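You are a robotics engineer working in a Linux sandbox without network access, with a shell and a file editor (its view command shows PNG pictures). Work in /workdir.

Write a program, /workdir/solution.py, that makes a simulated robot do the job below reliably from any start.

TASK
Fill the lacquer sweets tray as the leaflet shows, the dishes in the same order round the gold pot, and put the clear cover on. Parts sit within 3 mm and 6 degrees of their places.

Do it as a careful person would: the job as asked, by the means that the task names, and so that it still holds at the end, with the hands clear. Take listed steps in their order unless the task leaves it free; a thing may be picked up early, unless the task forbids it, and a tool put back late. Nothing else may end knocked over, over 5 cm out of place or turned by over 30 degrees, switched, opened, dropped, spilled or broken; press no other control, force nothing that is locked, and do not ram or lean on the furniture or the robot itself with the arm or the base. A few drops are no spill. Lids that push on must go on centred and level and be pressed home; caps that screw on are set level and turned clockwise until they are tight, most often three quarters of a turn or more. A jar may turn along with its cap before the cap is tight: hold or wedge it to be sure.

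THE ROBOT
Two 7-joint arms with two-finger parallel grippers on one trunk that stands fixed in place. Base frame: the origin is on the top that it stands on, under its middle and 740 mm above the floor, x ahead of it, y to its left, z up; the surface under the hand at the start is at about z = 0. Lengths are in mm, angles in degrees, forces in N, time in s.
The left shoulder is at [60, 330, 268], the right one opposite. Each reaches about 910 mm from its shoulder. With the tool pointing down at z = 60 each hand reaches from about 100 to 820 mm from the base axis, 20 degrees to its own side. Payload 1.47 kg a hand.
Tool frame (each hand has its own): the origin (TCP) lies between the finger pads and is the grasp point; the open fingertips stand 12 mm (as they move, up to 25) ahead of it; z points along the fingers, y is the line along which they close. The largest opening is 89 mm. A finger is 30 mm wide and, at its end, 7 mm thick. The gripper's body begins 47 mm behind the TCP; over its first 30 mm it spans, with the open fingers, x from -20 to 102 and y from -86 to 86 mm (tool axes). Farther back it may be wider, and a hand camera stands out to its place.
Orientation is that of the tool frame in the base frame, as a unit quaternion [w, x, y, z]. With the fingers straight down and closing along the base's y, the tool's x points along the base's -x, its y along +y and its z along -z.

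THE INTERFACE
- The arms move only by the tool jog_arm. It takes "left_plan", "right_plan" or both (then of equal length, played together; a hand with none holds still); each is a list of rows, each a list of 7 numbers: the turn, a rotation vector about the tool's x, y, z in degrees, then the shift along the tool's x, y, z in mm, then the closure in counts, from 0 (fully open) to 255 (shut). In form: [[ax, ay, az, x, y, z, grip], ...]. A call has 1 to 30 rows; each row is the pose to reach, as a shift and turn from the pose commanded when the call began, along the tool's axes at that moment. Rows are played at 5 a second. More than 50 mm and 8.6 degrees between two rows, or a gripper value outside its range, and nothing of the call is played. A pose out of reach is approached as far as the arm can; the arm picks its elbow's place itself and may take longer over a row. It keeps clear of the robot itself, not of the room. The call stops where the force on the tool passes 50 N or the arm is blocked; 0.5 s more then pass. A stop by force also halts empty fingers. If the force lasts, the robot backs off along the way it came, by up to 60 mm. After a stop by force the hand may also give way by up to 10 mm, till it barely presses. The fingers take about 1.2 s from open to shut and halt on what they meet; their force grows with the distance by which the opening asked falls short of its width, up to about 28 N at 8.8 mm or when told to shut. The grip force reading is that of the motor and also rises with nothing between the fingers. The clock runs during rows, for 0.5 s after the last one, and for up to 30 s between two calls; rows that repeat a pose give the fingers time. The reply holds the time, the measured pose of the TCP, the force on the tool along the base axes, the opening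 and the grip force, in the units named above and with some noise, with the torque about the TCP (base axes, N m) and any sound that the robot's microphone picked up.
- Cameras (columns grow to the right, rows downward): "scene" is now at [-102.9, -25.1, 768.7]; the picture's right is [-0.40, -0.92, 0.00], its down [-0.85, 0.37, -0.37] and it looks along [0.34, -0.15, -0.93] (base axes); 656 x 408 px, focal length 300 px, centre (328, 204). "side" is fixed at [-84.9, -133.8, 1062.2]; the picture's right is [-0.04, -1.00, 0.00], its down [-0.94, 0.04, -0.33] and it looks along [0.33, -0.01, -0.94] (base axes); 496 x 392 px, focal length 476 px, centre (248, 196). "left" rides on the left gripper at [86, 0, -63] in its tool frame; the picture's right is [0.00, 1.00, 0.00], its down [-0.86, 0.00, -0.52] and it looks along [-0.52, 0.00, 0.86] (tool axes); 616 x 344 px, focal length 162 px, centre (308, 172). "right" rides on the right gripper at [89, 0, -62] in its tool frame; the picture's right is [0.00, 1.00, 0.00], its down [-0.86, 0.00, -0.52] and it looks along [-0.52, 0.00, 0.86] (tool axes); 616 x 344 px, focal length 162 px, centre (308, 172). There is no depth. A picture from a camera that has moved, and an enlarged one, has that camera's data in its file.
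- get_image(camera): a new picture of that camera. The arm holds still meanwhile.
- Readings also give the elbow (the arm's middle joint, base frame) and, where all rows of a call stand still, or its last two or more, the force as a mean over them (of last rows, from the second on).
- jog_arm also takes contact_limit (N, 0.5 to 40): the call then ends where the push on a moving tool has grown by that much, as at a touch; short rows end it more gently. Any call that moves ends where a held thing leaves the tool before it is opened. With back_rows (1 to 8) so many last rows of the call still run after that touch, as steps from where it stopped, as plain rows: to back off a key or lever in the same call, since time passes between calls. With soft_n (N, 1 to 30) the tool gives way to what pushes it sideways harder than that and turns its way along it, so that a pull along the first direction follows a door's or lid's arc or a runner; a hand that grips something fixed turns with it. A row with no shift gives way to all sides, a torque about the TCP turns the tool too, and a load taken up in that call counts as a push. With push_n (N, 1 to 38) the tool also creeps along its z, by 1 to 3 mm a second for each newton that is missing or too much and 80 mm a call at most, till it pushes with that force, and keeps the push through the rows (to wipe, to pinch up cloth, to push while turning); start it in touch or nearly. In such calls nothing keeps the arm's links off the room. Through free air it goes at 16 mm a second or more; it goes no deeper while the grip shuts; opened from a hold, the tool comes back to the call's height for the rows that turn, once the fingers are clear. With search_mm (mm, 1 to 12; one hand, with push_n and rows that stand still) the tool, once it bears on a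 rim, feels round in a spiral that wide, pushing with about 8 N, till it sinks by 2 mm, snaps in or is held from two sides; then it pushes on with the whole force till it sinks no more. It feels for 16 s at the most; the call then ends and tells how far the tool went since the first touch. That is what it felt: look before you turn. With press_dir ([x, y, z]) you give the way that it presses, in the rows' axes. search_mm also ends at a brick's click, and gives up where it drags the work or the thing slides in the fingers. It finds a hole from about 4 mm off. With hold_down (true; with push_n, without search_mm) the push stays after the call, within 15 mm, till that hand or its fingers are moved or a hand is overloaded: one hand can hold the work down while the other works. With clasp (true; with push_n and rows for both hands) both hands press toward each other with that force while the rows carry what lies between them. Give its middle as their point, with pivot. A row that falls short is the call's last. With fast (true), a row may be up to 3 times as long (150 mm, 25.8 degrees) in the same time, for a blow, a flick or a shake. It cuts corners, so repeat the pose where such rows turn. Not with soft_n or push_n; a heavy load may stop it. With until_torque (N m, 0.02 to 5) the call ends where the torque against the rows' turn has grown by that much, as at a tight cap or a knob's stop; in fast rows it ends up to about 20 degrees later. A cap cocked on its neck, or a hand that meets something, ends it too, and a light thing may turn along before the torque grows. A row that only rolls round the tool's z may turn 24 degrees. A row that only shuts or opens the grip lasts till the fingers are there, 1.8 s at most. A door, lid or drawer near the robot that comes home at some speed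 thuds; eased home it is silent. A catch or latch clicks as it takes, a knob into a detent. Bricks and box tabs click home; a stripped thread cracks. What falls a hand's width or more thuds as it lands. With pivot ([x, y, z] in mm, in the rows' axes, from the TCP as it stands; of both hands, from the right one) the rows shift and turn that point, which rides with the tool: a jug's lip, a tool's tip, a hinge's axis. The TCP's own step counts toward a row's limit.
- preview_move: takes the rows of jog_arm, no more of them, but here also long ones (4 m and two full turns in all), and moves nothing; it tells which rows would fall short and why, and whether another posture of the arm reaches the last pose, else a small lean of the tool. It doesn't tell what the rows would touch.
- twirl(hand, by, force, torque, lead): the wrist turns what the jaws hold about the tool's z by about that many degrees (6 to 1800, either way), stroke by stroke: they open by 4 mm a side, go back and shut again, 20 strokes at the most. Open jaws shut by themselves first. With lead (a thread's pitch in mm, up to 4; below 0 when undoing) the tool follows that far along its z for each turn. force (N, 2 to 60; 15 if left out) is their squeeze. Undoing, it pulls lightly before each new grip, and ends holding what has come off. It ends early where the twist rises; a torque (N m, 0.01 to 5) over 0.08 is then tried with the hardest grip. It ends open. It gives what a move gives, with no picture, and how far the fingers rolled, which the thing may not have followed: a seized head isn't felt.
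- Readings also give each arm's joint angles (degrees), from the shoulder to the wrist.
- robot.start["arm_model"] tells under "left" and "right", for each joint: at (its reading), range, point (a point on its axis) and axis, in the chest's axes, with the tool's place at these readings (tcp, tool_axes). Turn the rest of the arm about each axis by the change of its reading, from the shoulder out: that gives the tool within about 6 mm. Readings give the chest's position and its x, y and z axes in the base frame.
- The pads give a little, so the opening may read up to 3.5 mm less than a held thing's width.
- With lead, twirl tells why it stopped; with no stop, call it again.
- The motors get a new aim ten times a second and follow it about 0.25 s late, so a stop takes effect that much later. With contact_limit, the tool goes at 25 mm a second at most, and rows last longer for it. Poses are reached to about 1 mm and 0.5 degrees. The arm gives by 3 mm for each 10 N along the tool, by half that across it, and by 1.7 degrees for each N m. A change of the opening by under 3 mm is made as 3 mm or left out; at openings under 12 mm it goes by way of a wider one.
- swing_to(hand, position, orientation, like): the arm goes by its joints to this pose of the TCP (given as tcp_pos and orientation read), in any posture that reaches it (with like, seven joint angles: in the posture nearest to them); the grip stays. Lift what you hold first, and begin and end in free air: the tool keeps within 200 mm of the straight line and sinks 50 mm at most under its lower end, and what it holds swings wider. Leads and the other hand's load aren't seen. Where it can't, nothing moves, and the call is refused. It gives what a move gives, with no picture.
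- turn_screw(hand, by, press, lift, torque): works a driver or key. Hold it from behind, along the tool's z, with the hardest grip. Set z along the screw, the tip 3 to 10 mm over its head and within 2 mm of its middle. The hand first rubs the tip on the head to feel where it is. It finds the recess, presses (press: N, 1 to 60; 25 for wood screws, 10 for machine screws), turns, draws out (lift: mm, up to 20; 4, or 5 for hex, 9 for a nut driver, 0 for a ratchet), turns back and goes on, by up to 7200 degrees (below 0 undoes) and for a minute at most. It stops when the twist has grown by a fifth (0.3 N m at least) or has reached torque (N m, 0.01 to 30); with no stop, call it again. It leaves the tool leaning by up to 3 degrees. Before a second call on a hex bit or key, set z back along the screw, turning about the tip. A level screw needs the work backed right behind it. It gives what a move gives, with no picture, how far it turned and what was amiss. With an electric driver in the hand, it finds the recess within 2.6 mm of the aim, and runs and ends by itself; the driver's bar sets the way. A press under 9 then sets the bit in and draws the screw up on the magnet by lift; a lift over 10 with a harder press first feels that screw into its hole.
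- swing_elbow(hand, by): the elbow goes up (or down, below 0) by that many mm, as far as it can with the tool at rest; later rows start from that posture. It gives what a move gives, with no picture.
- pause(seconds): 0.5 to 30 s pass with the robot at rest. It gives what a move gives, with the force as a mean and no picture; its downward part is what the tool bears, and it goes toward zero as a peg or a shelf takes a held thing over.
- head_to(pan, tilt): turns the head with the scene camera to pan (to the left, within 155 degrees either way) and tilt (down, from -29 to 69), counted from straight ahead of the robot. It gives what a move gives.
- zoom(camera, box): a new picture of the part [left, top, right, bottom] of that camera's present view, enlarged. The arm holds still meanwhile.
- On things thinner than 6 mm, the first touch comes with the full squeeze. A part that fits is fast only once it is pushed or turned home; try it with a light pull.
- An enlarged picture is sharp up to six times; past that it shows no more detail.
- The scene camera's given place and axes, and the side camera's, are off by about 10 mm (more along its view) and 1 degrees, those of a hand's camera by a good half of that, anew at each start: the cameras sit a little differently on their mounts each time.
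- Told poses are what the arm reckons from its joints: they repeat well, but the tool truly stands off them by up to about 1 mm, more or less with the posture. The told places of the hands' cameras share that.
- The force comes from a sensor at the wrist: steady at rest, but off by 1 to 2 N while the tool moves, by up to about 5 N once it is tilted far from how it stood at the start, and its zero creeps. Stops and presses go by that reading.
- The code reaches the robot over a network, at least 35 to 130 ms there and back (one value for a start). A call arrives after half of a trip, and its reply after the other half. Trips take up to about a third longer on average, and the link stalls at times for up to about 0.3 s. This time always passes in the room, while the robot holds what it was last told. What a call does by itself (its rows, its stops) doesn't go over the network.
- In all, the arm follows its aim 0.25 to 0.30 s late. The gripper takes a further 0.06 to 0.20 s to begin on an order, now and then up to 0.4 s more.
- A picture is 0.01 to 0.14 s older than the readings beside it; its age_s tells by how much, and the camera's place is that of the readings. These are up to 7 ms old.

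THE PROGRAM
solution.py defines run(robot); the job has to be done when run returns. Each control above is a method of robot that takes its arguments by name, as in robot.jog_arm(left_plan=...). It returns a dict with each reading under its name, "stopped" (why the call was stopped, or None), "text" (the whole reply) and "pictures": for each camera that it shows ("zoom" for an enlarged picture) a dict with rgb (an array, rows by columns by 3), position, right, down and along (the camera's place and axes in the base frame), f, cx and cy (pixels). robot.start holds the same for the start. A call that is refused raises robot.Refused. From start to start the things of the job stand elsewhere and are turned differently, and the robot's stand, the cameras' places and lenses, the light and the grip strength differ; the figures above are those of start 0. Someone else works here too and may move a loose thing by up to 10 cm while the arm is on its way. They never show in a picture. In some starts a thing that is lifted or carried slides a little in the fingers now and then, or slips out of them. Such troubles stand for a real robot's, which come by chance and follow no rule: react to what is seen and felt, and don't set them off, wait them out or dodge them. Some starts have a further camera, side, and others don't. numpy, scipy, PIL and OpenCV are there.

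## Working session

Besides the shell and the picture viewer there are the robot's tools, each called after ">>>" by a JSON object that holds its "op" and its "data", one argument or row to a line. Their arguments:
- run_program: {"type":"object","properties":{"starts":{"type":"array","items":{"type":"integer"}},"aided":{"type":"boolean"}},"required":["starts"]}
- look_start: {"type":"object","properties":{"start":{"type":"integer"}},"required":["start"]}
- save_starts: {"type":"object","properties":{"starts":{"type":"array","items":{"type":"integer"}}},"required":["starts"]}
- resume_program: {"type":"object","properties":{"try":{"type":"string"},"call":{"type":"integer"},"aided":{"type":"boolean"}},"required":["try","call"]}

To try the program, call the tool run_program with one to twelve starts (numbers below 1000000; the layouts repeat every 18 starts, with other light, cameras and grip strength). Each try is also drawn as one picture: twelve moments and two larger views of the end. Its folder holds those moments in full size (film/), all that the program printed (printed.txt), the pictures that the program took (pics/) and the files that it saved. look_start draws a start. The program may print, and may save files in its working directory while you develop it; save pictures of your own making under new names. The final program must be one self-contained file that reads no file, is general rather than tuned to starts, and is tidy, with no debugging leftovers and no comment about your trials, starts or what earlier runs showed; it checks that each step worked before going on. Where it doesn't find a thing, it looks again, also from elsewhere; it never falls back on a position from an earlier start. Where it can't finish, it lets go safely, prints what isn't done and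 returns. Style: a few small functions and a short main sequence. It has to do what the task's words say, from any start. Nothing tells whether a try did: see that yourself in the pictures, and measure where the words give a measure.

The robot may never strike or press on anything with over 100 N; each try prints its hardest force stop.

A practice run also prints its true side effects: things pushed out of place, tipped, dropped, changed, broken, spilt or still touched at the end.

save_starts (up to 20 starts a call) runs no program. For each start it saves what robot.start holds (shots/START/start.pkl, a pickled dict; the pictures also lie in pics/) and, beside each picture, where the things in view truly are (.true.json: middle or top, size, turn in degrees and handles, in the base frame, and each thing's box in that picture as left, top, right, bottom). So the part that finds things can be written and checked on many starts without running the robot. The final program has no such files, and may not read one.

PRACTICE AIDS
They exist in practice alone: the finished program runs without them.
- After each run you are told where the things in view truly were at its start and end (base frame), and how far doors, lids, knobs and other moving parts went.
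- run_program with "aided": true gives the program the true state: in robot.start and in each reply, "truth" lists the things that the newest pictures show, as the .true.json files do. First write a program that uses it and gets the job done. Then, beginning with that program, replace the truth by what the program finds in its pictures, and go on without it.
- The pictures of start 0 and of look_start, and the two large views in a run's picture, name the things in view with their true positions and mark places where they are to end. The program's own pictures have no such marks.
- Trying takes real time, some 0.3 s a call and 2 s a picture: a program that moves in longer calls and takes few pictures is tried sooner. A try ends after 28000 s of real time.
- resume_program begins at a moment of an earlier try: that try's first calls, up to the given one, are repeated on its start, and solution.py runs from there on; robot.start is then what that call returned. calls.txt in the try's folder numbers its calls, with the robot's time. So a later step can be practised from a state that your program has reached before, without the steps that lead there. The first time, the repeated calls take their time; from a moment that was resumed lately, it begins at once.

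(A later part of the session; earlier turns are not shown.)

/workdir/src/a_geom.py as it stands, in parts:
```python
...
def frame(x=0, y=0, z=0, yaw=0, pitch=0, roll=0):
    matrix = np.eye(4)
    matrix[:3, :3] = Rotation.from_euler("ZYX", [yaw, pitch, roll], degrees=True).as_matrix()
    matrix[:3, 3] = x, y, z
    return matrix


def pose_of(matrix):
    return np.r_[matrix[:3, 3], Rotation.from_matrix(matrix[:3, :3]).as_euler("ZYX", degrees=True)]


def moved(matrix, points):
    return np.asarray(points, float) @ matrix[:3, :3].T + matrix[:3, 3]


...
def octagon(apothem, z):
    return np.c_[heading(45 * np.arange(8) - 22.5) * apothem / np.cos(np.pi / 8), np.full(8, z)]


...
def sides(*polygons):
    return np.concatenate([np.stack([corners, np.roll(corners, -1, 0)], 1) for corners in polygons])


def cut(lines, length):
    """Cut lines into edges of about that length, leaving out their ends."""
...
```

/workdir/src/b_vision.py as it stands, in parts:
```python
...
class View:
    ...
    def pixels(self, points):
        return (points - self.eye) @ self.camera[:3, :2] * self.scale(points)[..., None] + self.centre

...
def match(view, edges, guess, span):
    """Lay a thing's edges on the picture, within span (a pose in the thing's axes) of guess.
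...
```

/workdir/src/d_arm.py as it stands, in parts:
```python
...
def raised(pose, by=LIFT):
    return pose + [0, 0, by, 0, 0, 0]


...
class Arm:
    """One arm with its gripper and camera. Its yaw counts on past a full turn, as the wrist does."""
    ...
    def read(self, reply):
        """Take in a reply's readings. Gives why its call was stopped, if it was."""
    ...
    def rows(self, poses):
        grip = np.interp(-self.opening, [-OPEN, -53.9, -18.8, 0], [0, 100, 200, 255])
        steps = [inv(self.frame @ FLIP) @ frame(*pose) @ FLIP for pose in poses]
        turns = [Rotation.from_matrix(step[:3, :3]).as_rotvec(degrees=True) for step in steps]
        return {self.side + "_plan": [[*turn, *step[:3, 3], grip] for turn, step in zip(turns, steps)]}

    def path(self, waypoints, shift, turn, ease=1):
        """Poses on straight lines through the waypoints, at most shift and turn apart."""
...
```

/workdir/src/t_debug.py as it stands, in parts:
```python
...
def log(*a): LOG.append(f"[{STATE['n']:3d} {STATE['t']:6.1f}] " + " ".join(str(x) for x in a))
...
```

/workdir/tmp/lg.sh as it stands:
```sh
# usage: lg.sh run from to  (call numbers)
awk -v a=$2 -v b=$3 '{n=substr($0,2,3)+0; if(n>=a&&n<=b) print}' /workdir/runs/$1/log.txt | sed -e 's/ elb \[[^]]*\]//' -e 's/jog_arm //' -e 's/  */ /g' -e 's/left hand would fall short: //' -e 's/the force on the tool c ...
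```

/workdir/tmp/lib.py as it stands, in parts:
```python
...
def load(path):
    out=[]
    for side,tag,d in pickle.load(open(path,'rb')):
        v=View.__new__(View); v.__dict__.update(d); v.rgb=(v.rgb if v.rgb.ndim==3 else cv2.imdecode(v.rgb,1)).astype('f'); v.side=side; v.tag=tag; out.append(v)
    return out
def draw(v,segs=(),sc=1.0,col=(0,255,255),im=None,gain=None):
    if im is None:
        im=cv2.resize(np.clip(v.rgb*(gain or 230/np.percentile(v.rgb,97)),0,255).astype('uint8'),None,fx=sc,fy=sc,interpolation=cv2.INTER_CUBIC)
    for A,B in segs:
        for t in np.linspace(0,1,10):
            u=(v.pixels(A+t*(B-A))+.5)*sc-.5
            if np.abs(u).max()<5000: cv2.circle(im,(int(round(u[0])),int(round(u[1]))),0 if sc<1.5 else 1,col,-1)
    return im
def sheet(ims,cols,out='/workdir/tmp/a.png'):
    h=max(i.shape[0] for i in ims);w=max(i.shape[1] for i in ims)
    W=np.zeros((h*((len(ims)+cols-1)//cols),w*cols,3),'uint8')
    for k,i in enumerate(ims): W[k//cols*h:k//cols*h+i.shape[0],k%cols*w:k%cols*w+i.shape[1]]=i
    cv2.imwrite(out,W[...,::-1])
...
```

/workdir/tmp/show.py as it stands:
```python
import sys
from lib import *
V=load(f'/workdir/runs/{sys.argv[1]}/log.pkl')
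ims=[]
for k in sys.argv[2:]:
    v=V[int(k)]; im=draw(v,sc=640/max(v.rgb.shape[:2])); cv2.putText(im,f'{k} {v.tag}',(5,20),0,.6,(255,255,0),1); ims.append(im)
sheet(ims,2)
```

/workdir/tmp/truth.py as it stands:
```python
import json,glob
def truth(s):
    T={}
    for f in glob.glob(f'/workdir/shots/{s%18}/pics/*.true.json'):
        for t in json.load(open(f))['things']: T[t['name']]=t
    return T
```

View /workdir/tmp/a.png

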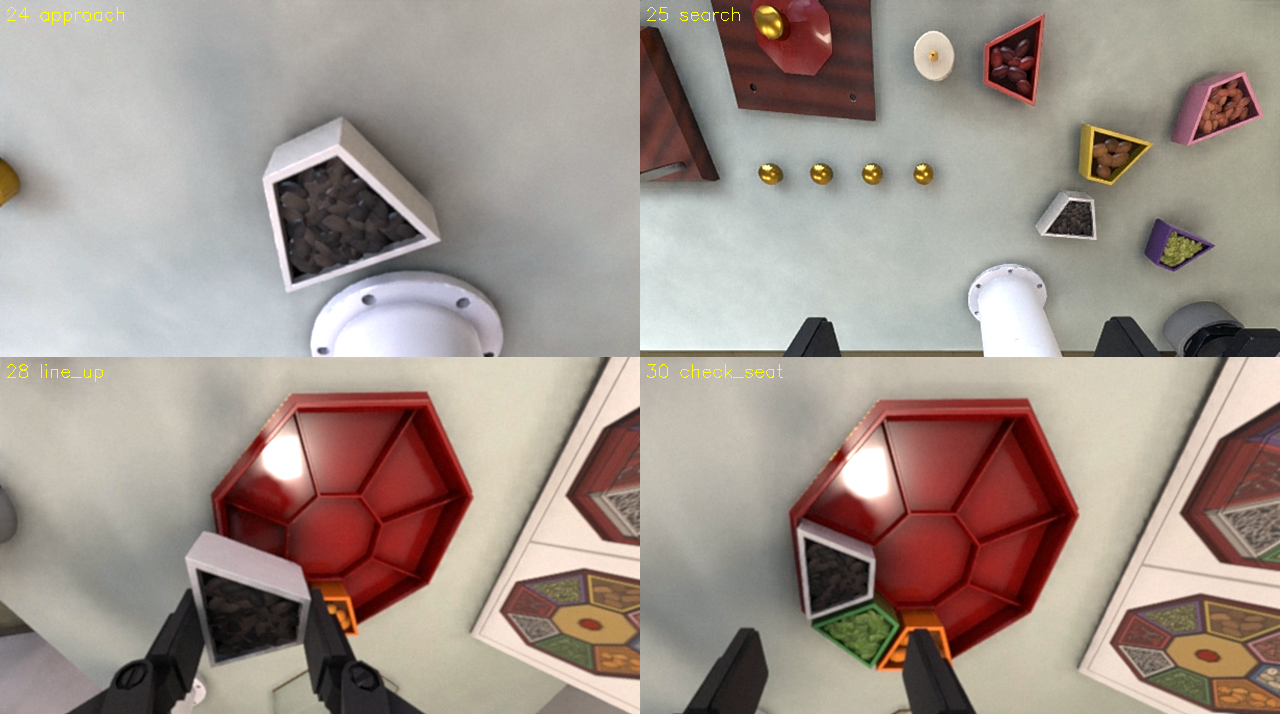

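```bash
cd /workdir; sh tmp/lg.sh 012_start1 46 82 150 | grep -v -E "detect|preview|look|>>"; echo; sh tmp/lg.sh 012_start1 277 291 150 | grep -v -E "detect|preview|>>"; echo;  sh tmp/lg.sh 012_start6 49 64 150 | grep -v -E "detect|preview|>>"
```

```text
[ 46 109.0] swing_elbow right 0 tcp [329.6, -574.2, 329.5] w 88.7 F [0.5, 0.0, 0.0] J [-26, -23, -13, 122, -5, 80, -37] 
[ 47 111.3] right 8 tcp [320.2, -675.5, 330.3] w 88.7 F [0.5, 0.0, -0.2] J [-28, -10, -23, 110, -4, 79, -50] 
[ 48 112.2] swing_elbow right 0 tcp [320.1, -674.6, 330.8] w 88.7 F [0.4, -0.1, -0.2] J [-28, -10, -23, 110, -4, 79, -50] 
[ 53 112.2] plan left [ -0. 7.7 49.2 -90. -20. 0. ] to [ 285.8 -202.9 6. 95.6 0. 0. ]
[ 54 119.9] left 30 tcp [286.3, 291.3, 203.1] w 66.0 F [0.3, 0.2, 0.1] J [34, -51, -29, 157, -11, 74, -104] 
[ 55 125.0] left 22 tcp [150.2, 107.5, 134.1] w 66.0 F [0.4, 0.2, 0.0] J [85, -25, -24, 154, -1, 67, -153] 
[ 56 125.0] match approach 30 share 1.0 at [ 145.6 110.2 -0. -128.2 0. -0. ] shift [ 0.5 1.8 -0. -0.2 0. -0. ]
[ 57 126.0] left 1 tcp [151.5, 105.6, 94.6] w 66.0 F [-0.5, 0.1, -0.3] J [86, -18, -26, 156, 1, 58, -156] 
[ 58 129.9] left 16 tcp [152.0, 104.7, 49.3] w 66.0 F [0.0, 0.1, 0.4] J [88, -9, -27, 159, 5, 48, -160] 
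[ 59 131.8] left 3 tcp [152.0, 104.7, 49.5] w 54.1 F [0.0, -0.1, 0.4] J [88, -9, -27, 159, 5, 48, -160] 
[ 60 131.8] match in_hand 30 share 1.0 at [151.4 105.1 48.4 142.6 -18. -1.3] shift [ 0.3 0. -1.3 1. 1.6 -1. ]
[ 60 131.8] hold [ -0. 8.5 50.3 -91.1 -21.6 1.4]
[ 61 133.6] left 5 tcp [151.9, 105.3, 134.7] w 54.1 F [-0.1, 0.1, -0.5] J [86, -24, -25, 154, -1, 67, -153] 
[ 62 140.4] left 30 tcp [280.1, -110.7, 133.0] w 54.1 F [0.1, -0.1, -0.2] J [77, 2, -13, 140, -1, 18, 3] 
[ 63 143.3] left 11 tcp [278.8, -204.0, 133.7] w 54.1 F [0.1, -0.1, -0.4] J [96, 26, -26, 104, -12, 49, 87] 
[ 64 143.3] match in_hand 30 share 1.0 at [ 278.8 -203.6 134. 6. -20.2 -0.5] shift [ 0.2 0.4 0.3 0.2 -0.1 -0.6]
[ 64 143.3] hold [ -0.4 8.5 50. -91.2 -21.5 2.1]
[ 64 143.3] match see_tray 74 share 0.72 at [ 292.2 -274.2 -0. 95.7 -0. -0. ] shift [ 0.4 0.7 -0. 0.1 -0. -0. ]
[ 65 144.5] left 1 tcp [275.9, -203.1, 104.5] w 54.1 F [-0.1, -0.1, 0.0] J [97, 29, -25, 105, -13, 47, 88] 
[ 66 144.5] match in_hand 30 share 1.0 at [ 275.9 -203.1 104.5 4.8 -21. 1.7] shift [ 0. 0. 0. 0.2 0.3 -0.1]
[ 66 144.5] hold [ -0.4 8.5 50. -91.5 -21.7 2.2]
[ 66 144.5] match see_tray 78 share 0.65 at [ 292.2 -274.5 -0. 95.7 -0. -0. ] shift [-0.3 -0. -0. 0. -0. -0. ]
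[ 67 145.6] left 1 tcp [276.7, -204.5, 97.5] w 54.1 F [0.1, -0.1, -0.2] J [97, 30, -25, 104, -13, 46, 88] 
[ 68 148.3] left 15 tcp [276.7, -204.0, 73.7] w 54.1 F [0.1, 0.2, 0.0] J [92, 32, -20, 105, -16, 44, 91] 
[ 69 149.7] left 4 tcp [277.0, -204.0, 135.4] w 54.1 F [0.2, 0.0, -0.4] J [93, 26, -20, 102, -16, 52, 89] 
[ 70 149.7] match in_hand 30 share 1.0 at [ 277. -204. 135.3 4.3 -21.8 2.5] shift [-0.1 -0. -0.1 -0.1 -0.2 0.2]
[ 70 149.7] hold [ -0.4 8.5 50.1 -91.4 -21.6 2. ]
[ 70 149.7] match see_tray 74 share 0.72 at [ 292.2 -274.1 -0. 95.6 -0. -0. ] shift [ 0.4 -0. -0. -0.1 -0. -0. ]
[ 71 150.9] left 1 tcp [276.7, -203.8, 102.6] w 54.1 F [0.4, -0.1, -0.4] J [92, 29, -20, 104, -17, 47, 91] 
[ 72 150.9] match in_hand 30 share 1.0 at [ 276.9 -203.9 102.8 4.8 -21.4 1.4] shift [ 0.3 -0.1 0.1 0.2 0.3 -0.4]
[ 72 150.9] hold [ -0.3 8.7 49.8 -91.6 -21.8 2.4]
[ 72 150.9] match see_tray 78 share 0.65 at [ 292.2 -274.3 -0. 95.8 -0. -0. ] shift [-0.2 0. -0. 0.2 -0. -0. ]
[ 73 152.2] left 1 tcp [276.3, -204.2, 98.8] w 54.1 F [0.2, 0.0, -0.5] J [92, 29, -20, 104, -17, 48, 91] 
[ 74 153.4] left 15 tcp [276.3, -204.5, 93.7] w 54.1 F [0.2, 0.1, -0.5] J [92, 30, -20, 104, -17, 47, 91] 
[ 75 154.9] left 4 tcp [276.3, -203.4, 134.7] w 54.1 F [0.2, -0.1, -0.3] J [92, 26, -20, 102, -17, 53, 89] 
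[ 76 154.9] match in_hand 30 share 1.0 at [ 276. -203.6 134.4 3.7 -22.2 3.8] shift [-0.3 -0.2 -0.1 -0.4 -0.7 0.9]
[ 76 154.9] hold [ -0.1 8.4 50.1 -91.1 -21.2 1.4]
[ 76 154.9] match see_tray 76 share 0.75 at [ 292.1 -274.3 -0. 95.8 -0. -0. ] shift [ 0. 0.1 -0. -0.1 -0. -0. ]
[ 77 156.1] left 1 tcp [276.6, -203.4, 104.1] w 54.1 F [0.1, 0.1, -0.2] J [91, 28, -19, 105, -17, 47, 91] 
[ 78 156.1] match in_hand 30 share 1.0 at [ 276.6 -203.2 104.1 4.6 -20.7 0.7] shift [ 0.1 0.2 -0. 0.1 0.5 -0.4]
[ 78 156.1] hold [ -0.3 8.5 50. -91.2 -21.7 1.8]
[ 78 156.1] match see_tray 78 share 0.65 at [ 292.1 -274.1 -0. 95.8 -0. -0. ] shift [ 0.1 0.1 -0. 0. -0. -0. ]
[ 79 157.1] left 1 tcp [276.4, -204.2, 98.0] w 54.1 F [0.2, 0.0, -0.1] J [91, 29, -19, 105, -17, 46, 91] 
[ 80 158.5] left 15 tcp [276.4, -203.4, 90.0] w 54.1 F [0.4, 0.0, -0.3] J [92, 30, -20, 105, -18, 46, 92] 
[ 81 160.0] left 4 tcp [276.3, -203.9, 135.0] w 54.1 F [0.0, 0.0, -0.3] J [92, 26, -19, 103, -17, 52, 90] 
[ 81 160.0] TROUBLE in seat it does not go into its seat
[ 82 160.8] left 1 tcp [276.4, -203.9, 134.8] w 54.1 F [0.0, 0.2, -0.4] J [92, 26, -19, 103, -17, 52, 90] 

[277 501.8] look 64
[277 501.8] match in_hand 40 share 0.7 at [ 298.2 -271.2 148.7 51. 16.8 0.1] shift [ 1.2 -0.4 0.2 0.2 4.6 0.1]
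[277 501.8] hold [ 2.3 3.1 60.7 44.7 11.9 -0.6]
[277 501.8] match see_tray 181 share 0.99 at [ 293.3 -275.4 0. 95.6 -0. -0. ] shift [ 0.2 -0.2 0. -0. -0. -0. ]
[278 503.1] left 1 tcp [295.9, -271.5, 114.6] w 20.7 F [0.1, -0.3, -0.6] J [-88, -43, 144, 84, 40, 60, 94] 
[279 503.1] look 65
[279 503.1] match in_hand 40 share 0.72 at [ 295.5 -271.6 114.3 50.4 11.7 0.2] shift [-0.2 0.2 -0.3 0. -0.1 0.2]
[279 503.1] hold [ 2.7 3.2 61. 44.7 12. -0.8]
[279 503.1] match see_tray 191 share 0.99 at [ 293.1 -275.2 0. 95.6 -0. -0. ] shift [ 0.3 0.2 0. -0. -0. -0. ]
[280 504.3] left 1 tcp [295.6, -271.6, 109.6] w 20.7 F [0.1, -0.2, -0.9] J [-88, -42, 144, 86, 41, 58, 93] 
[281 508.1] left 15 tcp [295.1, -272.2, 69.8] w 20.7 F [-0.1, 0.1, 0.9] J [-89, -46, 146, 86, 43, 55, 91] stopped in row 15 (left hand): touch
[282 509.6] left 4 tcp [295.1, -271.8, 146.0] w 20.7 F [0.1, -0.3, -0.8] J [-86, -41, 141, 83, 40, 63, 95] 
[283 509.6] look 66
[283 509.6] match in_hand 40 share 0.82 at [ 295.2 -271.8 145.8 50.5 12.1 -0.9] shift [ 0.1 -0.1 -0.1 -0.1 0.1 -0.2]
[283 509.6] hold [ 2.5 3.2 61.1 44.8 11.9 -0.6]
[283 509.6] match see_tray 181 share 0.99 at [ 293.3 -275.4 0. 95.6 -0. -0. ] shift [-0.3 -0.2 0. 0. -0. -0. ]
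[284 511.4] left 1 tcp [296.5, -272.3, 115.5] w 20.7 F [0.1, -0.3, -0.8] J [-88, -42, 144, 84, 40, 60, 94] 
[285 511.4] look 67
[285 511.4] match in_hand 40 share 0.82 at [ 296.4 -273.1 115.4 50.3 9.4 -0.1] shift [-0.6 -0.4 -0.3 -0.4 -2.3 0.7]
[285 511.4] hold [ 2.7 4. 61.2 45.1 14.2 -1.2]
[285 511.4] match see_tray 193 share 0.99 at [ 293.3 -275.5 0. 95.6 -0. -0. ] shift [-0.1 -0. 0. -0. -0. -0. ]
[286 513.3] left 1 tcp [294.6, -270.7, 115.3] w 20.7 F [0.5, -0.4, -0.7] J [-88, -41, 144, 87, 42, 58, 92] 
[287 513.3] look 68
[287 513.3] match in_hand 40 share 0.8 at [ 294.9 -269.1 115.7 50.2 19.2 -2. ] shift [ 1.3 0.7 0.7 -0.2 5. -0.7]
[287 513.3] hold [ 2.2 2.5 60.7 45.3 9.2 -0.4]
[287 513.3] match see_tray 188 share 0.96 at [ 292.9 -275.3 0. 95.6 -0. -0. ] shift [ 0.2 0.4 0. -0. -0. -0. ]
[288 514.5] left 1 tcp [296.0, -273.0, 113.7] w 20.7 F [0.0, -0.5, -0.9] J [-87, -44, 142, 83, 39, 61, 97] 
[289 514.5] look 69
[289 514.5] match in_hand 40 share 0.82 at [ 295.9 -273.4 113.6 51.9 7.2 0.1] shift [-0.3 -0.2 -0.2 0.8 -2. 0.5]
[289 514.5] hold [ 2.4 2.9 60.8 44.5 11.2 -1. ]
[289 514.5] match see_tray 190 share 0.96 at [ 293.2 -275.1 0. 95.6 -0. -0. ] shift [ 0.1 -0.3 0. -0. -0. -0. ]
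[290 515.8] left 1 tcp [294.0, -271.9, 115.0] w 20.7 F [0.3, -0.4, -0.9] J [-87, -42, 143, 85, 40, 59, 94] 
[290 515.8] TROUBLE in line_up it does not line up with its seat
[290 515.8] TROUBLE in seat it does not line up with its seat
[291 516.8] left 1 tcp [295.2, -272.0, 149.0] w 20.7 F [0.3, -0.4, -0.7] J [-86, -40, 141, 83, 39, 63, 95] 

[ 49 116.3] look 13
[ 49 116.3] match approach 30 share 1.0 at [227.4 -53.2 -0. -1.7 -0. -0. ] shift [-0.1 1.4 -0. 0.1 0. 0. ]
[ 50 117.2] right 1 tcp [227.7, -53.6, 90.4] w 66.0 F [0.1, 0.0, -0.1] J [34, -15, 26, 157, 11, 38, -38] 
[ 51 121.0] right 16 tcp [227.8, -52.8, 44.8] w 66.0 F [0.0, -0.3, 0.1] J [32, -6, 28, 159, 6, 26, -34] 
[ 52 122.8] right 3 tcp [227.9, -52.8, 45.0] w 53.6 F [0.4, -0.1, 0.4] J [32, -6, 28, 159, 6, 26, -34] 
[ 53 122.8] look 14
[ 53 122.8] match in_hand 30 share 1.0 at [227.4 -53.9 45. 87.9 0.6 0.5] shift [-1.1 0.5 0. -0.1 0.7 0.5]
[ 53 122.8] hold [ 0.5 1.1 45.4 90.1 -0.7 -0.5]
[ 54 124.5] right 5 tcp [226.4, -53.0, 131.1] w 53.6 F [0.1, 0.1, -0.6] J [35, -22, 24, 154, 12, 47, -39] 
[ 55 128.7] right 18 tcp [307.7, -312.7, 130.0] w 53.6 F [-0.3, 0.2, -0.4] J [2, -39, 2, 168, 2, 52, -38] 
[ 56 128.7] look 15
[ 56 128.7] match in_hand 30 share 0.93 at [ 302.4 -314.8 124.8 40.4 0.9 0.3] shift [-5.4 1.8 -5.2 -0. 1. 0.3]
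[ 56 128.7] hold [ 2.2 6.3 50.8 90.1 -1.7 -0.8]
[ 56 128.7] match see_tray 72 share 0.76 at [ 259.7 -257.5 0. -49.7 0. 0. ] shift [-0. 0.5 0. 0.2 0. 0. ]
[ 57 129.7] right 1 tcp [311.9, -309.4, 105.3] w 53.6 F [0.1, 0.0, 0.0] J [2, -36, 2, 171, 3, 43, -38] 
[ 58 129.7] look 16
[ 58 129.7] match in_hand 30 share 1.0 at [ 316.2 -307.4 110.9 40.8 -3.9 -1.9] shift [ 4.7 -1.3 5.5 0.4 -2.3 -1.2]
[ 58 129.7] hold [ 0.8 1.6 45.3 89.8 0.6 0.4]
[ 58 129.7] match see_tray 71 share 0.77 at [ 259.7 -257.5 0. -49.7 -0. 0. ] shift [-0. 0. -0. 0.1 -0. 0. ]
[ 59 130.6] right 1 tcp [308.3, -312.0, 99.5] w 53.6 F [0.2, 0.1, -0.6] J [2, -34, 3, 170, 2, 44, -37] 
[ 60 130.6] look 17
[ 60 130.6] match in_hand 30 share 0.97 at [ 303.4 -314.4 93.6 39.1 3.1 1.7] shift [-5.3 1.3 -5.9 -0.8 2.7 1.7]
[ 60 130.6] hold [ 1.9 6.7 51.4 90.6 -2.2 -1.3]
[ 60 130.6] match see_tray 72 share 0.76 at [ 259.4 -257.4 0. -49.8 -0. 0. ] shift [-0.2 -0.1 0. -0.1 -0. 0. ]
[ 61 131.6] right 1 tcp [312.4, -309.6, 105.3] w 53.6 F [0.3, -0.5, -0.2] J [2, -36, 2, 171, 2, 43, -38] 
[ 62 131.6] look 18
[ 62 131.6] match in_hand 30 share 0.87 at [ 308.4 -315.3 100.4 41.2 -1.4 -0.9] shift [-6.9 -1.6 -4.7 0.1 0.6 0.5]
[ 62 131.6] hold [ 0.2 13.3 56.4 90.5 -2.8 -1.8]
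[ 62 131.6] match see_tray 73 share 0.77 at [ 259.6 -257.6 -0. -49.7 -0. 0. ] shift [ 0.2 0. -0. 0.1 -0. 0. ]
[ 63 132.5] right 1 tcp [316.2, -304.1, 110.2] w 53.6 F [0.0, -0.1, -0.6] J [3, -36, 3, 170, 3, 43, -37] 
[ 63 132.5] TROUBLE in line_up it does not line up with its seat
[ 63 132.5] TROUBLE in seat it does not line up with its seat
[ 64 133.3] right 1 tcp [316.2, -304.7, 130.8] w 53.6 F [0.2, 0.0, -0.5] J [3, -40, 3, 168, 3, 48, -37] 
```

```bash
cd /workdir; sed -n '66,75p' runs/012_start1/calls.txt | cut -c1-250;  sh tmp/lg.sh 012_start1 268 277 150 | grep -E "look|hold|in_hand"; sh tmp/lg.sh 012_start1 292 330 150 | grep -E "look|hold|in_hand|SEAT"| head -20; cd tmp; python3 show.py 012_start1 62 63 65 68
```

```text
66 144.6 s zoom
67 145.6 s jog_arm
68 148.3 s jog_arm
69 149.7 s jog_arm
70 149.9 s zoom
71 150.9 s jog_arm
72 151.1 s zoom
73 152.2 s jog_arm
74 153.4 s jog_arm
75 154.9 s jog_arm
[270 487.6] look 62
[274 494.2] look 63
[274 494.2] match in_hand 40 share 0.85 at [551.7 53.6 66.6 77.9 7.5 0.1] shift [-0.7 -0.2 2.5 0.1 -4.4 0.4]
[274 494.2] hold [ 3.5 3.7 60.7 44.9 16.4 -0.5]
[277 501.8] look 64
[277 501.8] match in_hand 40 share 0.7 at [ 298.2 -271.2 148.7 51. 16.8 0.1] shift [ 1.2 -0.4 0.2 0.2 4.6 0.1]
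[277 501.8] hold [ 2.3 3.1 60.7 44.7 11.9 -0.6]
[300 545.3] look 70
[305 558.5] look 71
[309 565.6] look 72
[309 565.6] match in_hand 40 share 0.85 at [ 551.1 51.2 62.6 -147. 0.2 0.2] shift [ 0.3 -0.1 1.9 1. -0.1 0.2]
[309 565.6] hold [ 0.3 -0.1 58.8 179. 0.1 -0.2]
[312 573.2] look 73
[312 573.2] match in_hand 40 share 0.78 at [ 294.6 -275.6 144.5 -174.9 0.2 -0.3] shift [-0.2 0.2 0.5 -0.6 -0.1 -0.1]
[312 573.2] hold [ 0.1 0. 58.3 179.7 0.1 -0.1]
[314 575.1] look 74
[314 575.1] match in_hand 40 share 0.8 at [ 294.7 -275.4 114. -174.6 0.4 0.1] shift [ 0.2 -0.4 -0.2 0.4 0.4 -0.1]
[314 575.1] hold [ 0.4 -0.3 58.5 179.3 -0.2 0. ]
[319 584.1] look 75
[319 584.1] SEAT pot [ 0.2 -0.5 6. -0.7 -0. -0. ] r 0.5
[326 601.8] look 76
[330 609.3] look 77
[330 609.3] match in_hand 72 share 0.96 at [ 358.9 -558.8 79.2 94.2 0.4 0. ] shift [ 2. 0.1 0.5 -0.1 0.3 0.1]
[330 609.3] hold [ 0.1 -2. 78. 90.1 -0.3 -0.1]
```

View /workdir/tmp/a.png

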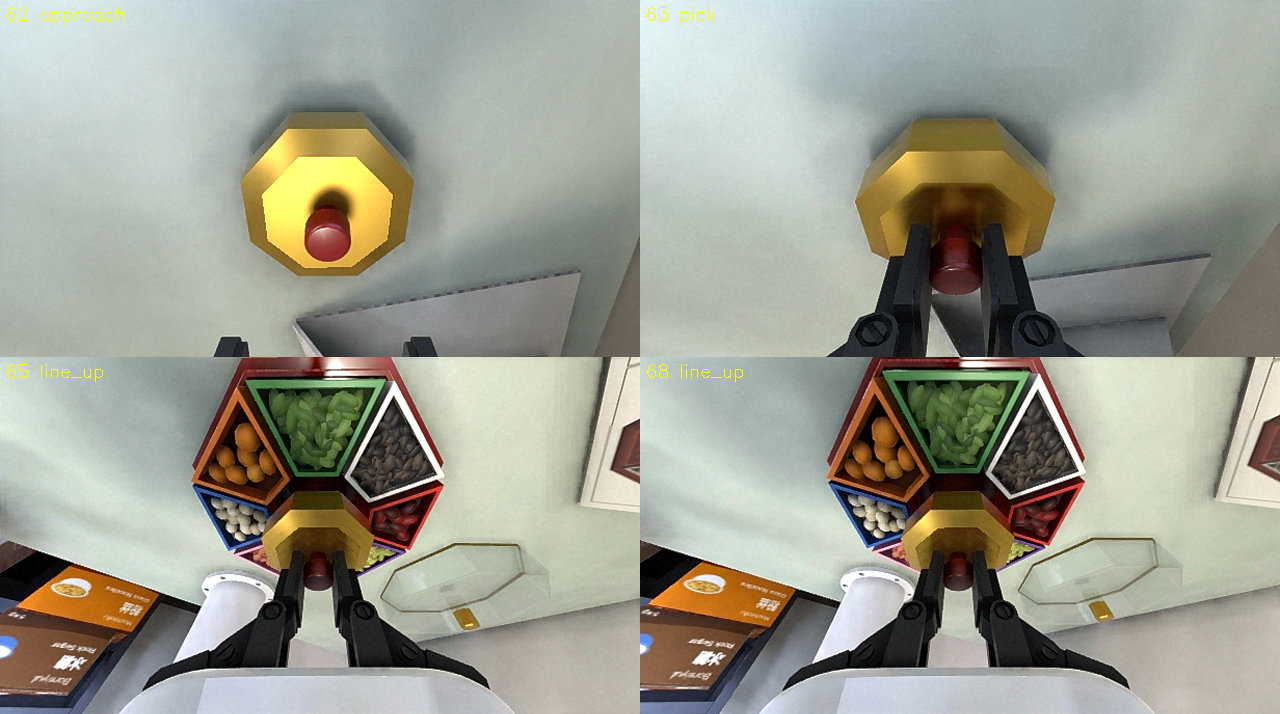

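```bash
cd /workdir; cat src/a_geom.py src/b_vision.py src/c_shapes.py src/d_arm.py > solution.py; cat >> solution.py <<'E'

def run(robot):
    s = robot.start
    print([k for k in s], list(s["pictures"]))
    arm = Arm.__new__(Arm); arm.robot, arm.side, arm.sign, arm.shoulder, arm.opening = robot, "left", 1, np.array([60, 330]), 44
    arm.read(s)
    r = robot.jog_arm(**arm.rows(arm.path([raised(arm.pose, -43.5)], 3, 3)), contact_limit=4)
    print(r["text"])
    print(r["stopped"])
E
```

```text
(no output)
```

>>> {"op": "resume_program", "data": {
  "try": "012_start1",
  "call": 67
}}

```text
start 1: the program ran to its end; ended at 147 s after 1 calls; force stops 0; side effects: dish kumquat is still touched; picture: runs/013_start1/film.png
truly, at the start (base frame, mm): lacquer sweets tray middle [294.0, -275.0, 13.0], turned -84.0 degrees; red date dish middle [333.0, 132.0, 18.0], turned 178.0 degrees; white melon seed dish middle [166.0, 212.0, 18.0], turned -97.0 degrees; green pumpkin seed dish middle [443.0, 22.0, 18.0], turned 160.0 degrees; orange kumquat dish middle [145.0, 110.0, 18.0], turned -128.0 degrees; blue lotus seed dish middle [459.0, -80.0, 18.0], turned -5.0 degrees; pink peanut dish middle [296.0, -93.0, 18.0], turned 170.0 degrees; yellow walnut dish middle [243.0, 95.0, 18.0], turned 12.0 degrees; purple raisin dish middle [337.0, 5.0, 18.0], turned 2.0 degrees; gold candy pot middle [551.0, 50.0, 28.0], turned -12.0 degrees; clear cover middle [359.0, -559.0, 37.0], turned 94.0 degrees; leaflet middle [607.0, -253.0, 133.0], turned -88.0 degrees; battery candle middle [380.0, 235.0, 37.0], turned 90.0 degrees
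truly, at the end (base frame, mm): lacquer sweets tray middle [294.0, -275.0, 13.0], turned -84.0 degrees; red date dish middle [333.0, 132.0, 18.0], turned 178.0 degrees; white melon seed dish middle [166.0, 212.0, 18.0], turned -97.0 degrees; green pumpkin seed dish middle [443.0, 22.0, 18.0], turned 160.0 degrees; orange kumquat dish middle [287.0, -203.0, 60.0], turned 95.0 degrees; blue lotus seed dish middle [459.0, -80.0, 18.0], turned -5.0 degrees; pink peanut dish middle [296.0, -93.0, 18.0], turned 170.0 degrees; yellow walnut dish middle [243.0, 95.0, 18.0], turned 12.0 degrees; purple raisin dish middle [337.0, 5.0, 18.0], turned 2.0 degrees; gold candy pot middle [551.0, 50.0, 28.0], turned -12.0 degrees; clear cover middle [359.0, -559.0, 37.0], turned 94.0 degrees; leaflet middle [607.0, -253.0, 133.0], turned -88.0 degrees
['stopped', 'text', 'time_s', 'left_tcp_pos', 'left_orientation', 'left_wrist_force', 'left_wrist_torque', 'left_grip_width', 'left_grip_force', 'left_joint angles', 'left_elbow', 'right_tcp_pos', 'right_orientation', 'right_wrist_force', 'right_wrist_torque', 'right_grip_width', 'right_grip_force', 'right_joint angles', 'right_elbow', "left joints allow a turn about the tool's z of", 'chest position', 'chest axes', 'head pan, tilt', 'pictures', 'arm_model'] []
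time_s: 147.1
left_tcp_pos: [277.0, -204.5, 90.8]
left_orientation: [-0.026, 0.981, 0.037, 0.19]
left_wrist_force: [0.2, 0.0, -0.1]
left_wrist_torque: [-0.01, 0.06, 0.0]
left_grip_width: 54.1
left_grip_force: 25.5
left_joint angles: [96.5, 31.0, -25.0, 104.6, -13.3, 45.7, 88.6]
left_elbow: [60.0, 137.0, 494.9]
left hand out of reach, approached as far as the arm can: row 4 (row 4: the arm would meet the other arm; short by 4.0 mm and 0.0 degrees)
right_tcp_pos: [320.4, -674.7, 330.4]
right_orientation: [0.001, 1.0, 0.001, 0.0]
right_wrist_force: [0.1, -0.3, -0.3]
right_wrist_torque: [0.04, 0.0, 0.0]
right_grip_width: 88.7
right_grip_force: 0.0
right_joint angles: [-27.7, -10.2, -22.9, 110.1, -4.1, 79.2, -49.5]
right_elbow: [47.2, -345.9, 564.9]
left joints allow a turn about the tool's z of: [80.0, 0.0]
chest position: [0.1, -0.1, 268.1]
chest axes: [[1.0, 0.0, 0.0], [0.0, 1.0, 0.0], [0.0, 0.0, 1.0]]
head pan, tilt: [-18.5, 62.7]
None
```

```bash
cd /workdir; for s in 4 6; do n=$(grep -m1 ">> plan yellow" runs/012_start$s/log.txt | cut -c2-4); sh tmp/lg.sh 012_start$s $((n)) $((n+12)) 190 | grep -v -E "detect|match"; grep found runs/012_start$s/log.txt | head -3 | sed 's/array//g' | cut -c1-400; done; cd tmp; python3 - <<'E'
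from lib import *
ims=[]
for s in (4,6):
    V=load(f'/workdir/runs/012_start{s}/log.pkl')
    k=[i for i,v in enumerate(V) if v.tag=='resting_places'][-1]
    print(k,[(n,pose_of(f)[[0,1,3]].round(),sd) for n,f,_,sd in V[k].parts if not sd])
    for v in V[k:k+2]: ims.append(draw(v,sc=640/max(v.rgb.shape[:2])))
sheet(ims,2)
E
```

```text
[216 387.7] look 43
[216 387.7] SEAT purple dish [ -71.8 -0.9 6. -179.9 0. -0. ] r 71.8
[216 387.7] >> plan yellow dish
[217 389.0] swing_elbow left 0 tcp [248.1, -178.0, 136.1] w 66.1 F [-0.4, -0.1, -0.7] J [58, 19, 13, 109, -6, 52, 59] 
[217 389.0] >> resting_places yellow dish
[218 393.0] left 16 tcp [330.9, 41.3, 329.5] w 66.1 F [-0.6, 0.0, -0.5] J [43, -16, 3, 117, 1, 79, 46] 
[219 393.0] look 44
[219 393.0] >> plan yellow dish
[220 395.6] swing_elbow left 0 tcp [330.9, 41.4, 329.4] w 66.1 F [-0.4, -0.1, -0.6] J [43, -16, 3, 117, 1, 79, 46] 
[220 395.6] >> search
[221 397.3] left 3 tcp [330.9, 41.4, 329.3] w 88.7 F [-0.5, 0.0, -0.7] J [43, -16, 3, 117, 1, 79, 46] 
[222 401.9] left 20 tcp [280.0, 410.8, 328.1] w 88.7 F [-0.8, -0.2, -0.7] J [32, -60, -28, 137, -24, 98, 13] 
[223 403.5] swing_elbow left 0 tcp [279.9, 410.3, 328.3] w 88.7 F [-0.4, -0.4, -0.6] J [-14, -49, -4, 139, -3, 90, -17] 
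[224 403.5] look 45
[224 403.5] found [('cover', array([278.5, 613. , -0.3])), ('yellow dish', array([307.3, 366.2, -82.9])), ('pink dish', array([341.8, 144.4, 178.4]))]
[224 403.5] >> plan yellow dish
[225 405.5] swing_elbow left 0 tcp [279.8, 410.4, 328.6] w 88.7 F [-0.5, -0.3, -0.6] J [-14, -49, -4, 139, -3, 90, -16] 
[225 405.5] >> resting_places yellow dish
[226 410.2] left 20 tcp [331.0, 41.6, 331.4] w 88.7 F [-0.4, -0.1, -0.9] J [-15, -28, 49, 116, 21, 84, 28] 
[227 410.2] look 46
[227 410.2] >> plan yellow dish
[228 413.2] swing_elbow left 0 tcp [330.8, 41.8, 331.5] w 88.7 F [-0.4, -0.1, -0.7] J [5, -21, 34, 116, 12, 81, 36] 
[228 413.2] >> search
[ 35   88.4]    found [('yellow dish', ([307.8, 365.1, -82.7])), ('red dish', ([ 69.6, 118.9, 164.3])), ('white dish', ([166.9, 279.7, -27.7])), ('purple dish', ([361.3, 273.9, -84.3])), ('orange dish', ([253.7, 104.1,  12. ])), ('pink dish', ([342.2, 142.4, 178. ]))]
[ 39   94.6]    found [('yellow dish', ([308.1, 365.2, -82.7])), ('blue dish', ([447.2, 129.8, -10.4])), ('pot', ([306.2, 354. ,   6.5])), ('purple dish', ([361.4, 274.3, -84.5])), ('orange dish', ([254.7, 104.9,  12. ])), ('pink dish', ([342.2, 143.2, 178.3])), ('green dish', ([ 468.8,  268.5, -169.5]))]
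[ 45  109.5]    found [('cover', ([ 436.5, -434.9,   26. ]))]
[209 381.6] look 49
[209 381.6] SEAT purple dish [-71.7 1.2 6. 179.5 -0. 0. ] r 71.7
[209 381.6] >> plan yellow dish
[210 382.7] swing_elbow left 0 tcp [213.5, -202.5, 137.3] w 66.0 F [-0.1, 0.1, -0.1] J [65, 22, 10, 104, -6, 55, 118] 
[210 382.7] >> resting_places yellow dish
[211 386.8] left 17 tcp [329.2, -106.7, 329.3] w 66.0 F [-0.4, -0.2, -0.2] J [49, 6, 10, 93, -1, 80, 60] 
[212 386.8] look 50
[212 386.8] >> plan yellow dish
[213 389.0] swing_elbow left 0 tcp [328.8, -106.8, 329.6] w 66.0 F [0.0, -0.2, -0.2] J [49, 6, 10, 93, -1, 80, 60] 
[213 389.0] >> search
[214 390.6] left 3 tcp [328.8, -106.8, 329.6] w 88.8 F [-0.3, -0.1, -0.3] J [49, 6, 10, 93, -1, 80, 60] 
[215 393.8] left 13 tcp [301.3, 72.2, 330.8] w 88.8 F [-0.2, 0.1, -0.1] J [46, -24, 1, 123, 0, 81, 46] 
[216 394.8] swing_elbow left 0 tcp [301.3, 72.2, 330.8] w 88.8 F [-0.2, 0.0, -0.1] J [46, -24, 1, 123, 0, 81, 46] 
[217 394.8] look 51
[217 394.8] found [('yellow dish', array([105.4, 49.2, 173.2])), ('pink dish', array([ 128.5, -63.4, -161.1])), ('blue dish', array([321.9, -56.7, 15.9]))]
[217 394.8] >> plan yellow dish
[218 396.5] swing_elbow left 0 tcp [301.3, 72.2, 330.8] w 88.8 F [-0.5, -0.1, 0.0] J [46, -24, 1, 123, 0, 81, 46] 
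[218 396.5] >> resting_places yellow dish
[219 399.8] left 13 tcp [329.2, -108.4, 330.9] w 88.8 F [0.0, 0.1, -0.2] J [47, 7, 12, 92, -1, 81, 59] 
[220 399.8] look 52
[220 399.8] >> plan yellow dish
[221 402.1] swing_elbow left 0 tcp [329.2, -108.4, 331.0] w 88.8 F [-0.1, 0.1, -0.5] J [47, 7, 12, 92, -1, 81, 59] 
[221 402.1] >> search
[ 34   86.0]    found [('yellow dish', ([105.5,  49.4, 173.4])), ('blue dish', ([321.8, -56.6,  15.7])), ('red dish', ([ 53.3, 191.8,   0.6])), ('white dish', ([ 333.6,  196. , -158.1])), ('purple dish', ([267.9,  50.2,  47.4])), ('orange dish', ([227.4, -53.8,  -2.2])), ('pink dish', ([ 128.5,  -63.3, -161.3])), ('green dish', ([407.9,  60.4, 179. ]))]
[ 38   91.9]    found [('blue dish', ([322.1, -57.3,  15.7])), ('pot', ([436.2, 176.9,   3. ])), ('white dish', ([ 333.6,  195.8, -158.1])), ('purple dish', ([266.1,  52. ,  47.9])), ('orange dish', ([227.4, -54.5,  -1.8])), ('green dish', ([408.1,  60.3, 179.8]))]
[ 45  107.1]    found [('cover', ([ 173.9, -555.5,   -0.2])), ('white dish', ([  69.4, -323. ,  163.9]))]
58 [('yellow dish', array([307., 366., -83.]), False), ('pink dish', array([342., 144., 178.]), False), ('blue dish', array([447., 130., -10.]), False), ('pot', array([306., 354.,   6.]), False), ('cover', array([279., 613.,   0.]), False)]
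64 [('yellow dish', array([106.,  49., 173.]), False), ('pink dish', array([ 129.,  -64., -161.]), False), ('blue dish', array([322., -57.,  16.]), False), ('pot', array([106.,  64.,  26.]), False), ('cover', array([235., 462.,  32.]), False)]
```

View /workdir/tmp/a.png

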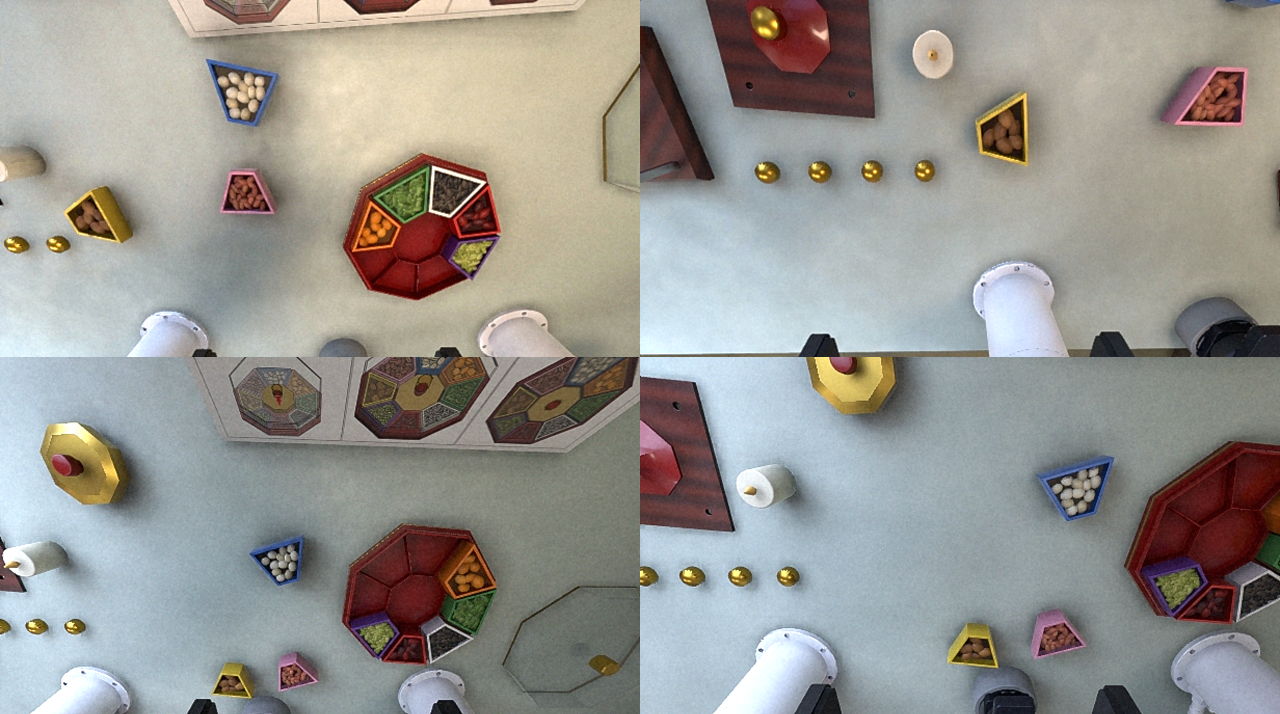

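```bash
cd /workdir/tmp; cat > potfit.py <<'E'
from lib import *
views=[]
for s in (1,3):
    V=load(f'/workdir/runs/012_start{s}/log.pkl')
    for k,v in enumerate(V):
        pot=[p for p in v.parts if p[0]=='pot'][0]; n=sum(p[3] for p in v.parts)
        if n==8 and v.tag in('approach','pick'): views.append((s,k,v,pot[1]))
def model(p):
    a0,z1,a1,z2,a2=p
    return cut(np.r_[sides(octagon(a0,0),octagon(a1,z1),octagon(a2,z2)),np.stack([octagon(a0,0),octagon(a1,z1)],1),np.stack([octagon(a1,z1),octagon(a2,z2)],1)],12)
def hid(eye,points,corners,margin=0):
    planes=ConvexHull(corners).equations; rays=(eye-points)/norm(eye-points,axis=1)[:,None]
    slope=rays@planes[:,:3].T; cr=(margin-points@planes[:,:3].T-planes[:,3])/slope
    return np.where(slope>0,cr,np.inf).min(1)-np.where(slope<0,cr,0).max(1)>1
p=np.array([40,27.5,40,33.5,30.]); 
for it in range(3):
    E=model(p); data=[]
    for s,k,v,f in views:
        body=moved(f,np.r_[octagon(p[0],0),octagon(p[2],p[1]),octagon(p[4],p[3])])
        vis=~hid(v.eye,moved(f,E.mean(1)),body)
        m=match(v,E[vis],f,(4,4,0,4,0,0)); idx=[np.argmin(norm(E.mean(1)-q,axis=1)) for q in m.points]
        data.append((v,m,idx)); 
        if it==2: print(s,k,v.tag,m.share,vis.sum(),pose_of(m.frame))
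    def err(x):
        P=model(x[:5]).mean(1); out=[]
        for i,(v,m,idx) in enumerate(data):
            d=x[5+3*i:8+3*i]; out.append(((v.pixels(moved(m.frame@frame(d[0],d[1],0,d[2]),P[idx]))-m.pixels)*m.normals).sum(1))
        return np.concatenate(out)
    r=least_squares(err,np.r_[p,np.zeros(3*len(data))],loss='cauchy',f_scale=.5); p=r.x[:5]; print(p,np.median(abs(r.fun)))
sheet([draw(v,moved(m.frame,model(p)[idx]),sc=1.0) for v,m,idx in data[:4]],2)
E
python3 potfit.py
```

```text
[39.9  28.17 40.05 33.35 30.03] 0.23617759351789597
[39.66 28.58 39.99 33.65 29.95] 0.25197075809334524
1 62 approach 0.8615384615384616 65 [550.72  49.66   0.    32.94   0.    -0.  ]
1 63 pick 0.8153846153846154 65 [550.68  49.4    0.    32.99   0.    -0.  ]
1 71 approach 0.8769230769230769 65 [550.89  51.3   -0.    32.59   0.     0.  ]
1 72 pick 0.7538461538461538 65 [551.17  51.24   0.    32.77  -0.     0.  ]
3 56 approach 0.8769230769230769 65 [516.75 212.27   0.    18.03   0.     0.  ]
3 57 pick 0.7538461538461538 65 [517.14 212.57   0.    18.37   0.    -0.  ]
[39.48 28.64 39.97 33.69 29.95] 0.2700504389805659
```

View /workdir/tmp/a.png

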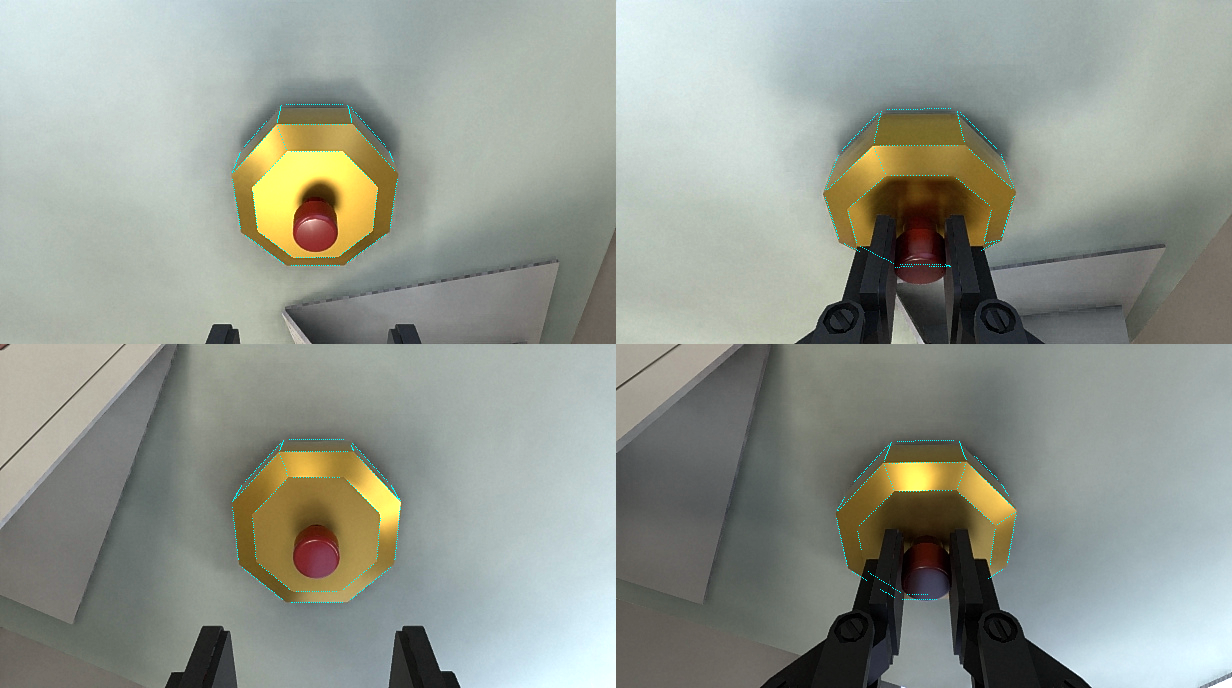

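```bash
cd /workdir; cat runs/012_start*/log.txt | grep preview | sed -E 's/.*preview (left|right) /\1 /; s/(left|right) hand would fall short: row [0-9, ]*\(row [0-9]*: //; s/[;(].*//' | sort | uniq -c; grep -h "   plan" runs/012_start*/log.txt | awk '{print $4}' | sort | uniq -c | head -0; python3 - <<'E'
import pickle,numpy as np,re,glob
s=pickle.load(open('/workdir/shots/0/start.pkl','rb'))
m=s['arm_model']['left']
for k,v in m.items(): print(k,np.round(v,2).tolist())
for f in sorted(glob.glob('/workdir/runs/012_start*/log.txt')):
    t=open(f).read()
    print(f[-14:-8],[(a[0],round(float(b.split()[4]))) for a,b in re.findall(r'   plan (\w+) \[(.*?)\]',t)])
    for side in('left','right'):
        J=np.array([eval(x) for x in re.findall(side+r' \d+ tcp.*? J (\[.*?\])',t)]); E=np.array([eval(x) for x in re.findall(side+r' \d+ tcp.*? elb (\[.*?\])',t)])
        print('   ',side,J.min(0),J.max(0),E.min(0).round(),E.max(0).round())
E
```

```text
     39 left every row is in reach
      1 left joint 1 at its end 
      1 left joint 2, 7 at its end 
      4 left joint 7 at its end 
     39 left the arm would meet the robot's body
     12 right every row is in reach
      3 right joint 3, 7 at its end 
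      2 right joint 7 at its end 
      3 right the arm is stretched
     31 right the arm would meet the other arm
     14 right the arm would meet the robot's body
at [44.47, -18.19, -7.94, 119.2, -2.52, 78.81, -142.58]
range [[-175.0, 175.0], [-116.0, 118.0], [-175.0, 175.0], [-3.0, 181.0], [-175.0, 175.0], [-95.0, 178.0], [-175.0, 175.0]]
point [[60.0, 330.0, 0.0], [60.0, 330.0, 0.0], [-5.3, 394.1, 278.4], [35.1, 364.6, 294.6], [316.0, 154.1, 304.3], [316.0, 154.1, 304.3], [376.4, 107.9, 207.3]]
axis [[0.0, 0.0, -1.0], [0.7, 0.71, 0.0], [0.22, -0.22, -0.95], [0.6, 0.8, -0.04], [-0.78, 0.6, 0.19], [0.61, 0.79, 0.0], [-0.0, 0.0, 1.0]]Traceback (most recent call last):
  File "<stdin>", line 4, in <module>
    return _wrapfunc(a, 'round', decimals=decimals, out=out)
    return _wrapit(obj, method, *args, **kwds)
    result = getattr(arr, method)(*args, **kwds)
numpy._core._exceptions._UFuncOutputCastingError: Cannot cast ufunc 'multiply' output from dtype('float64') to dtype('bool') with casting rule 'same_kind'
```

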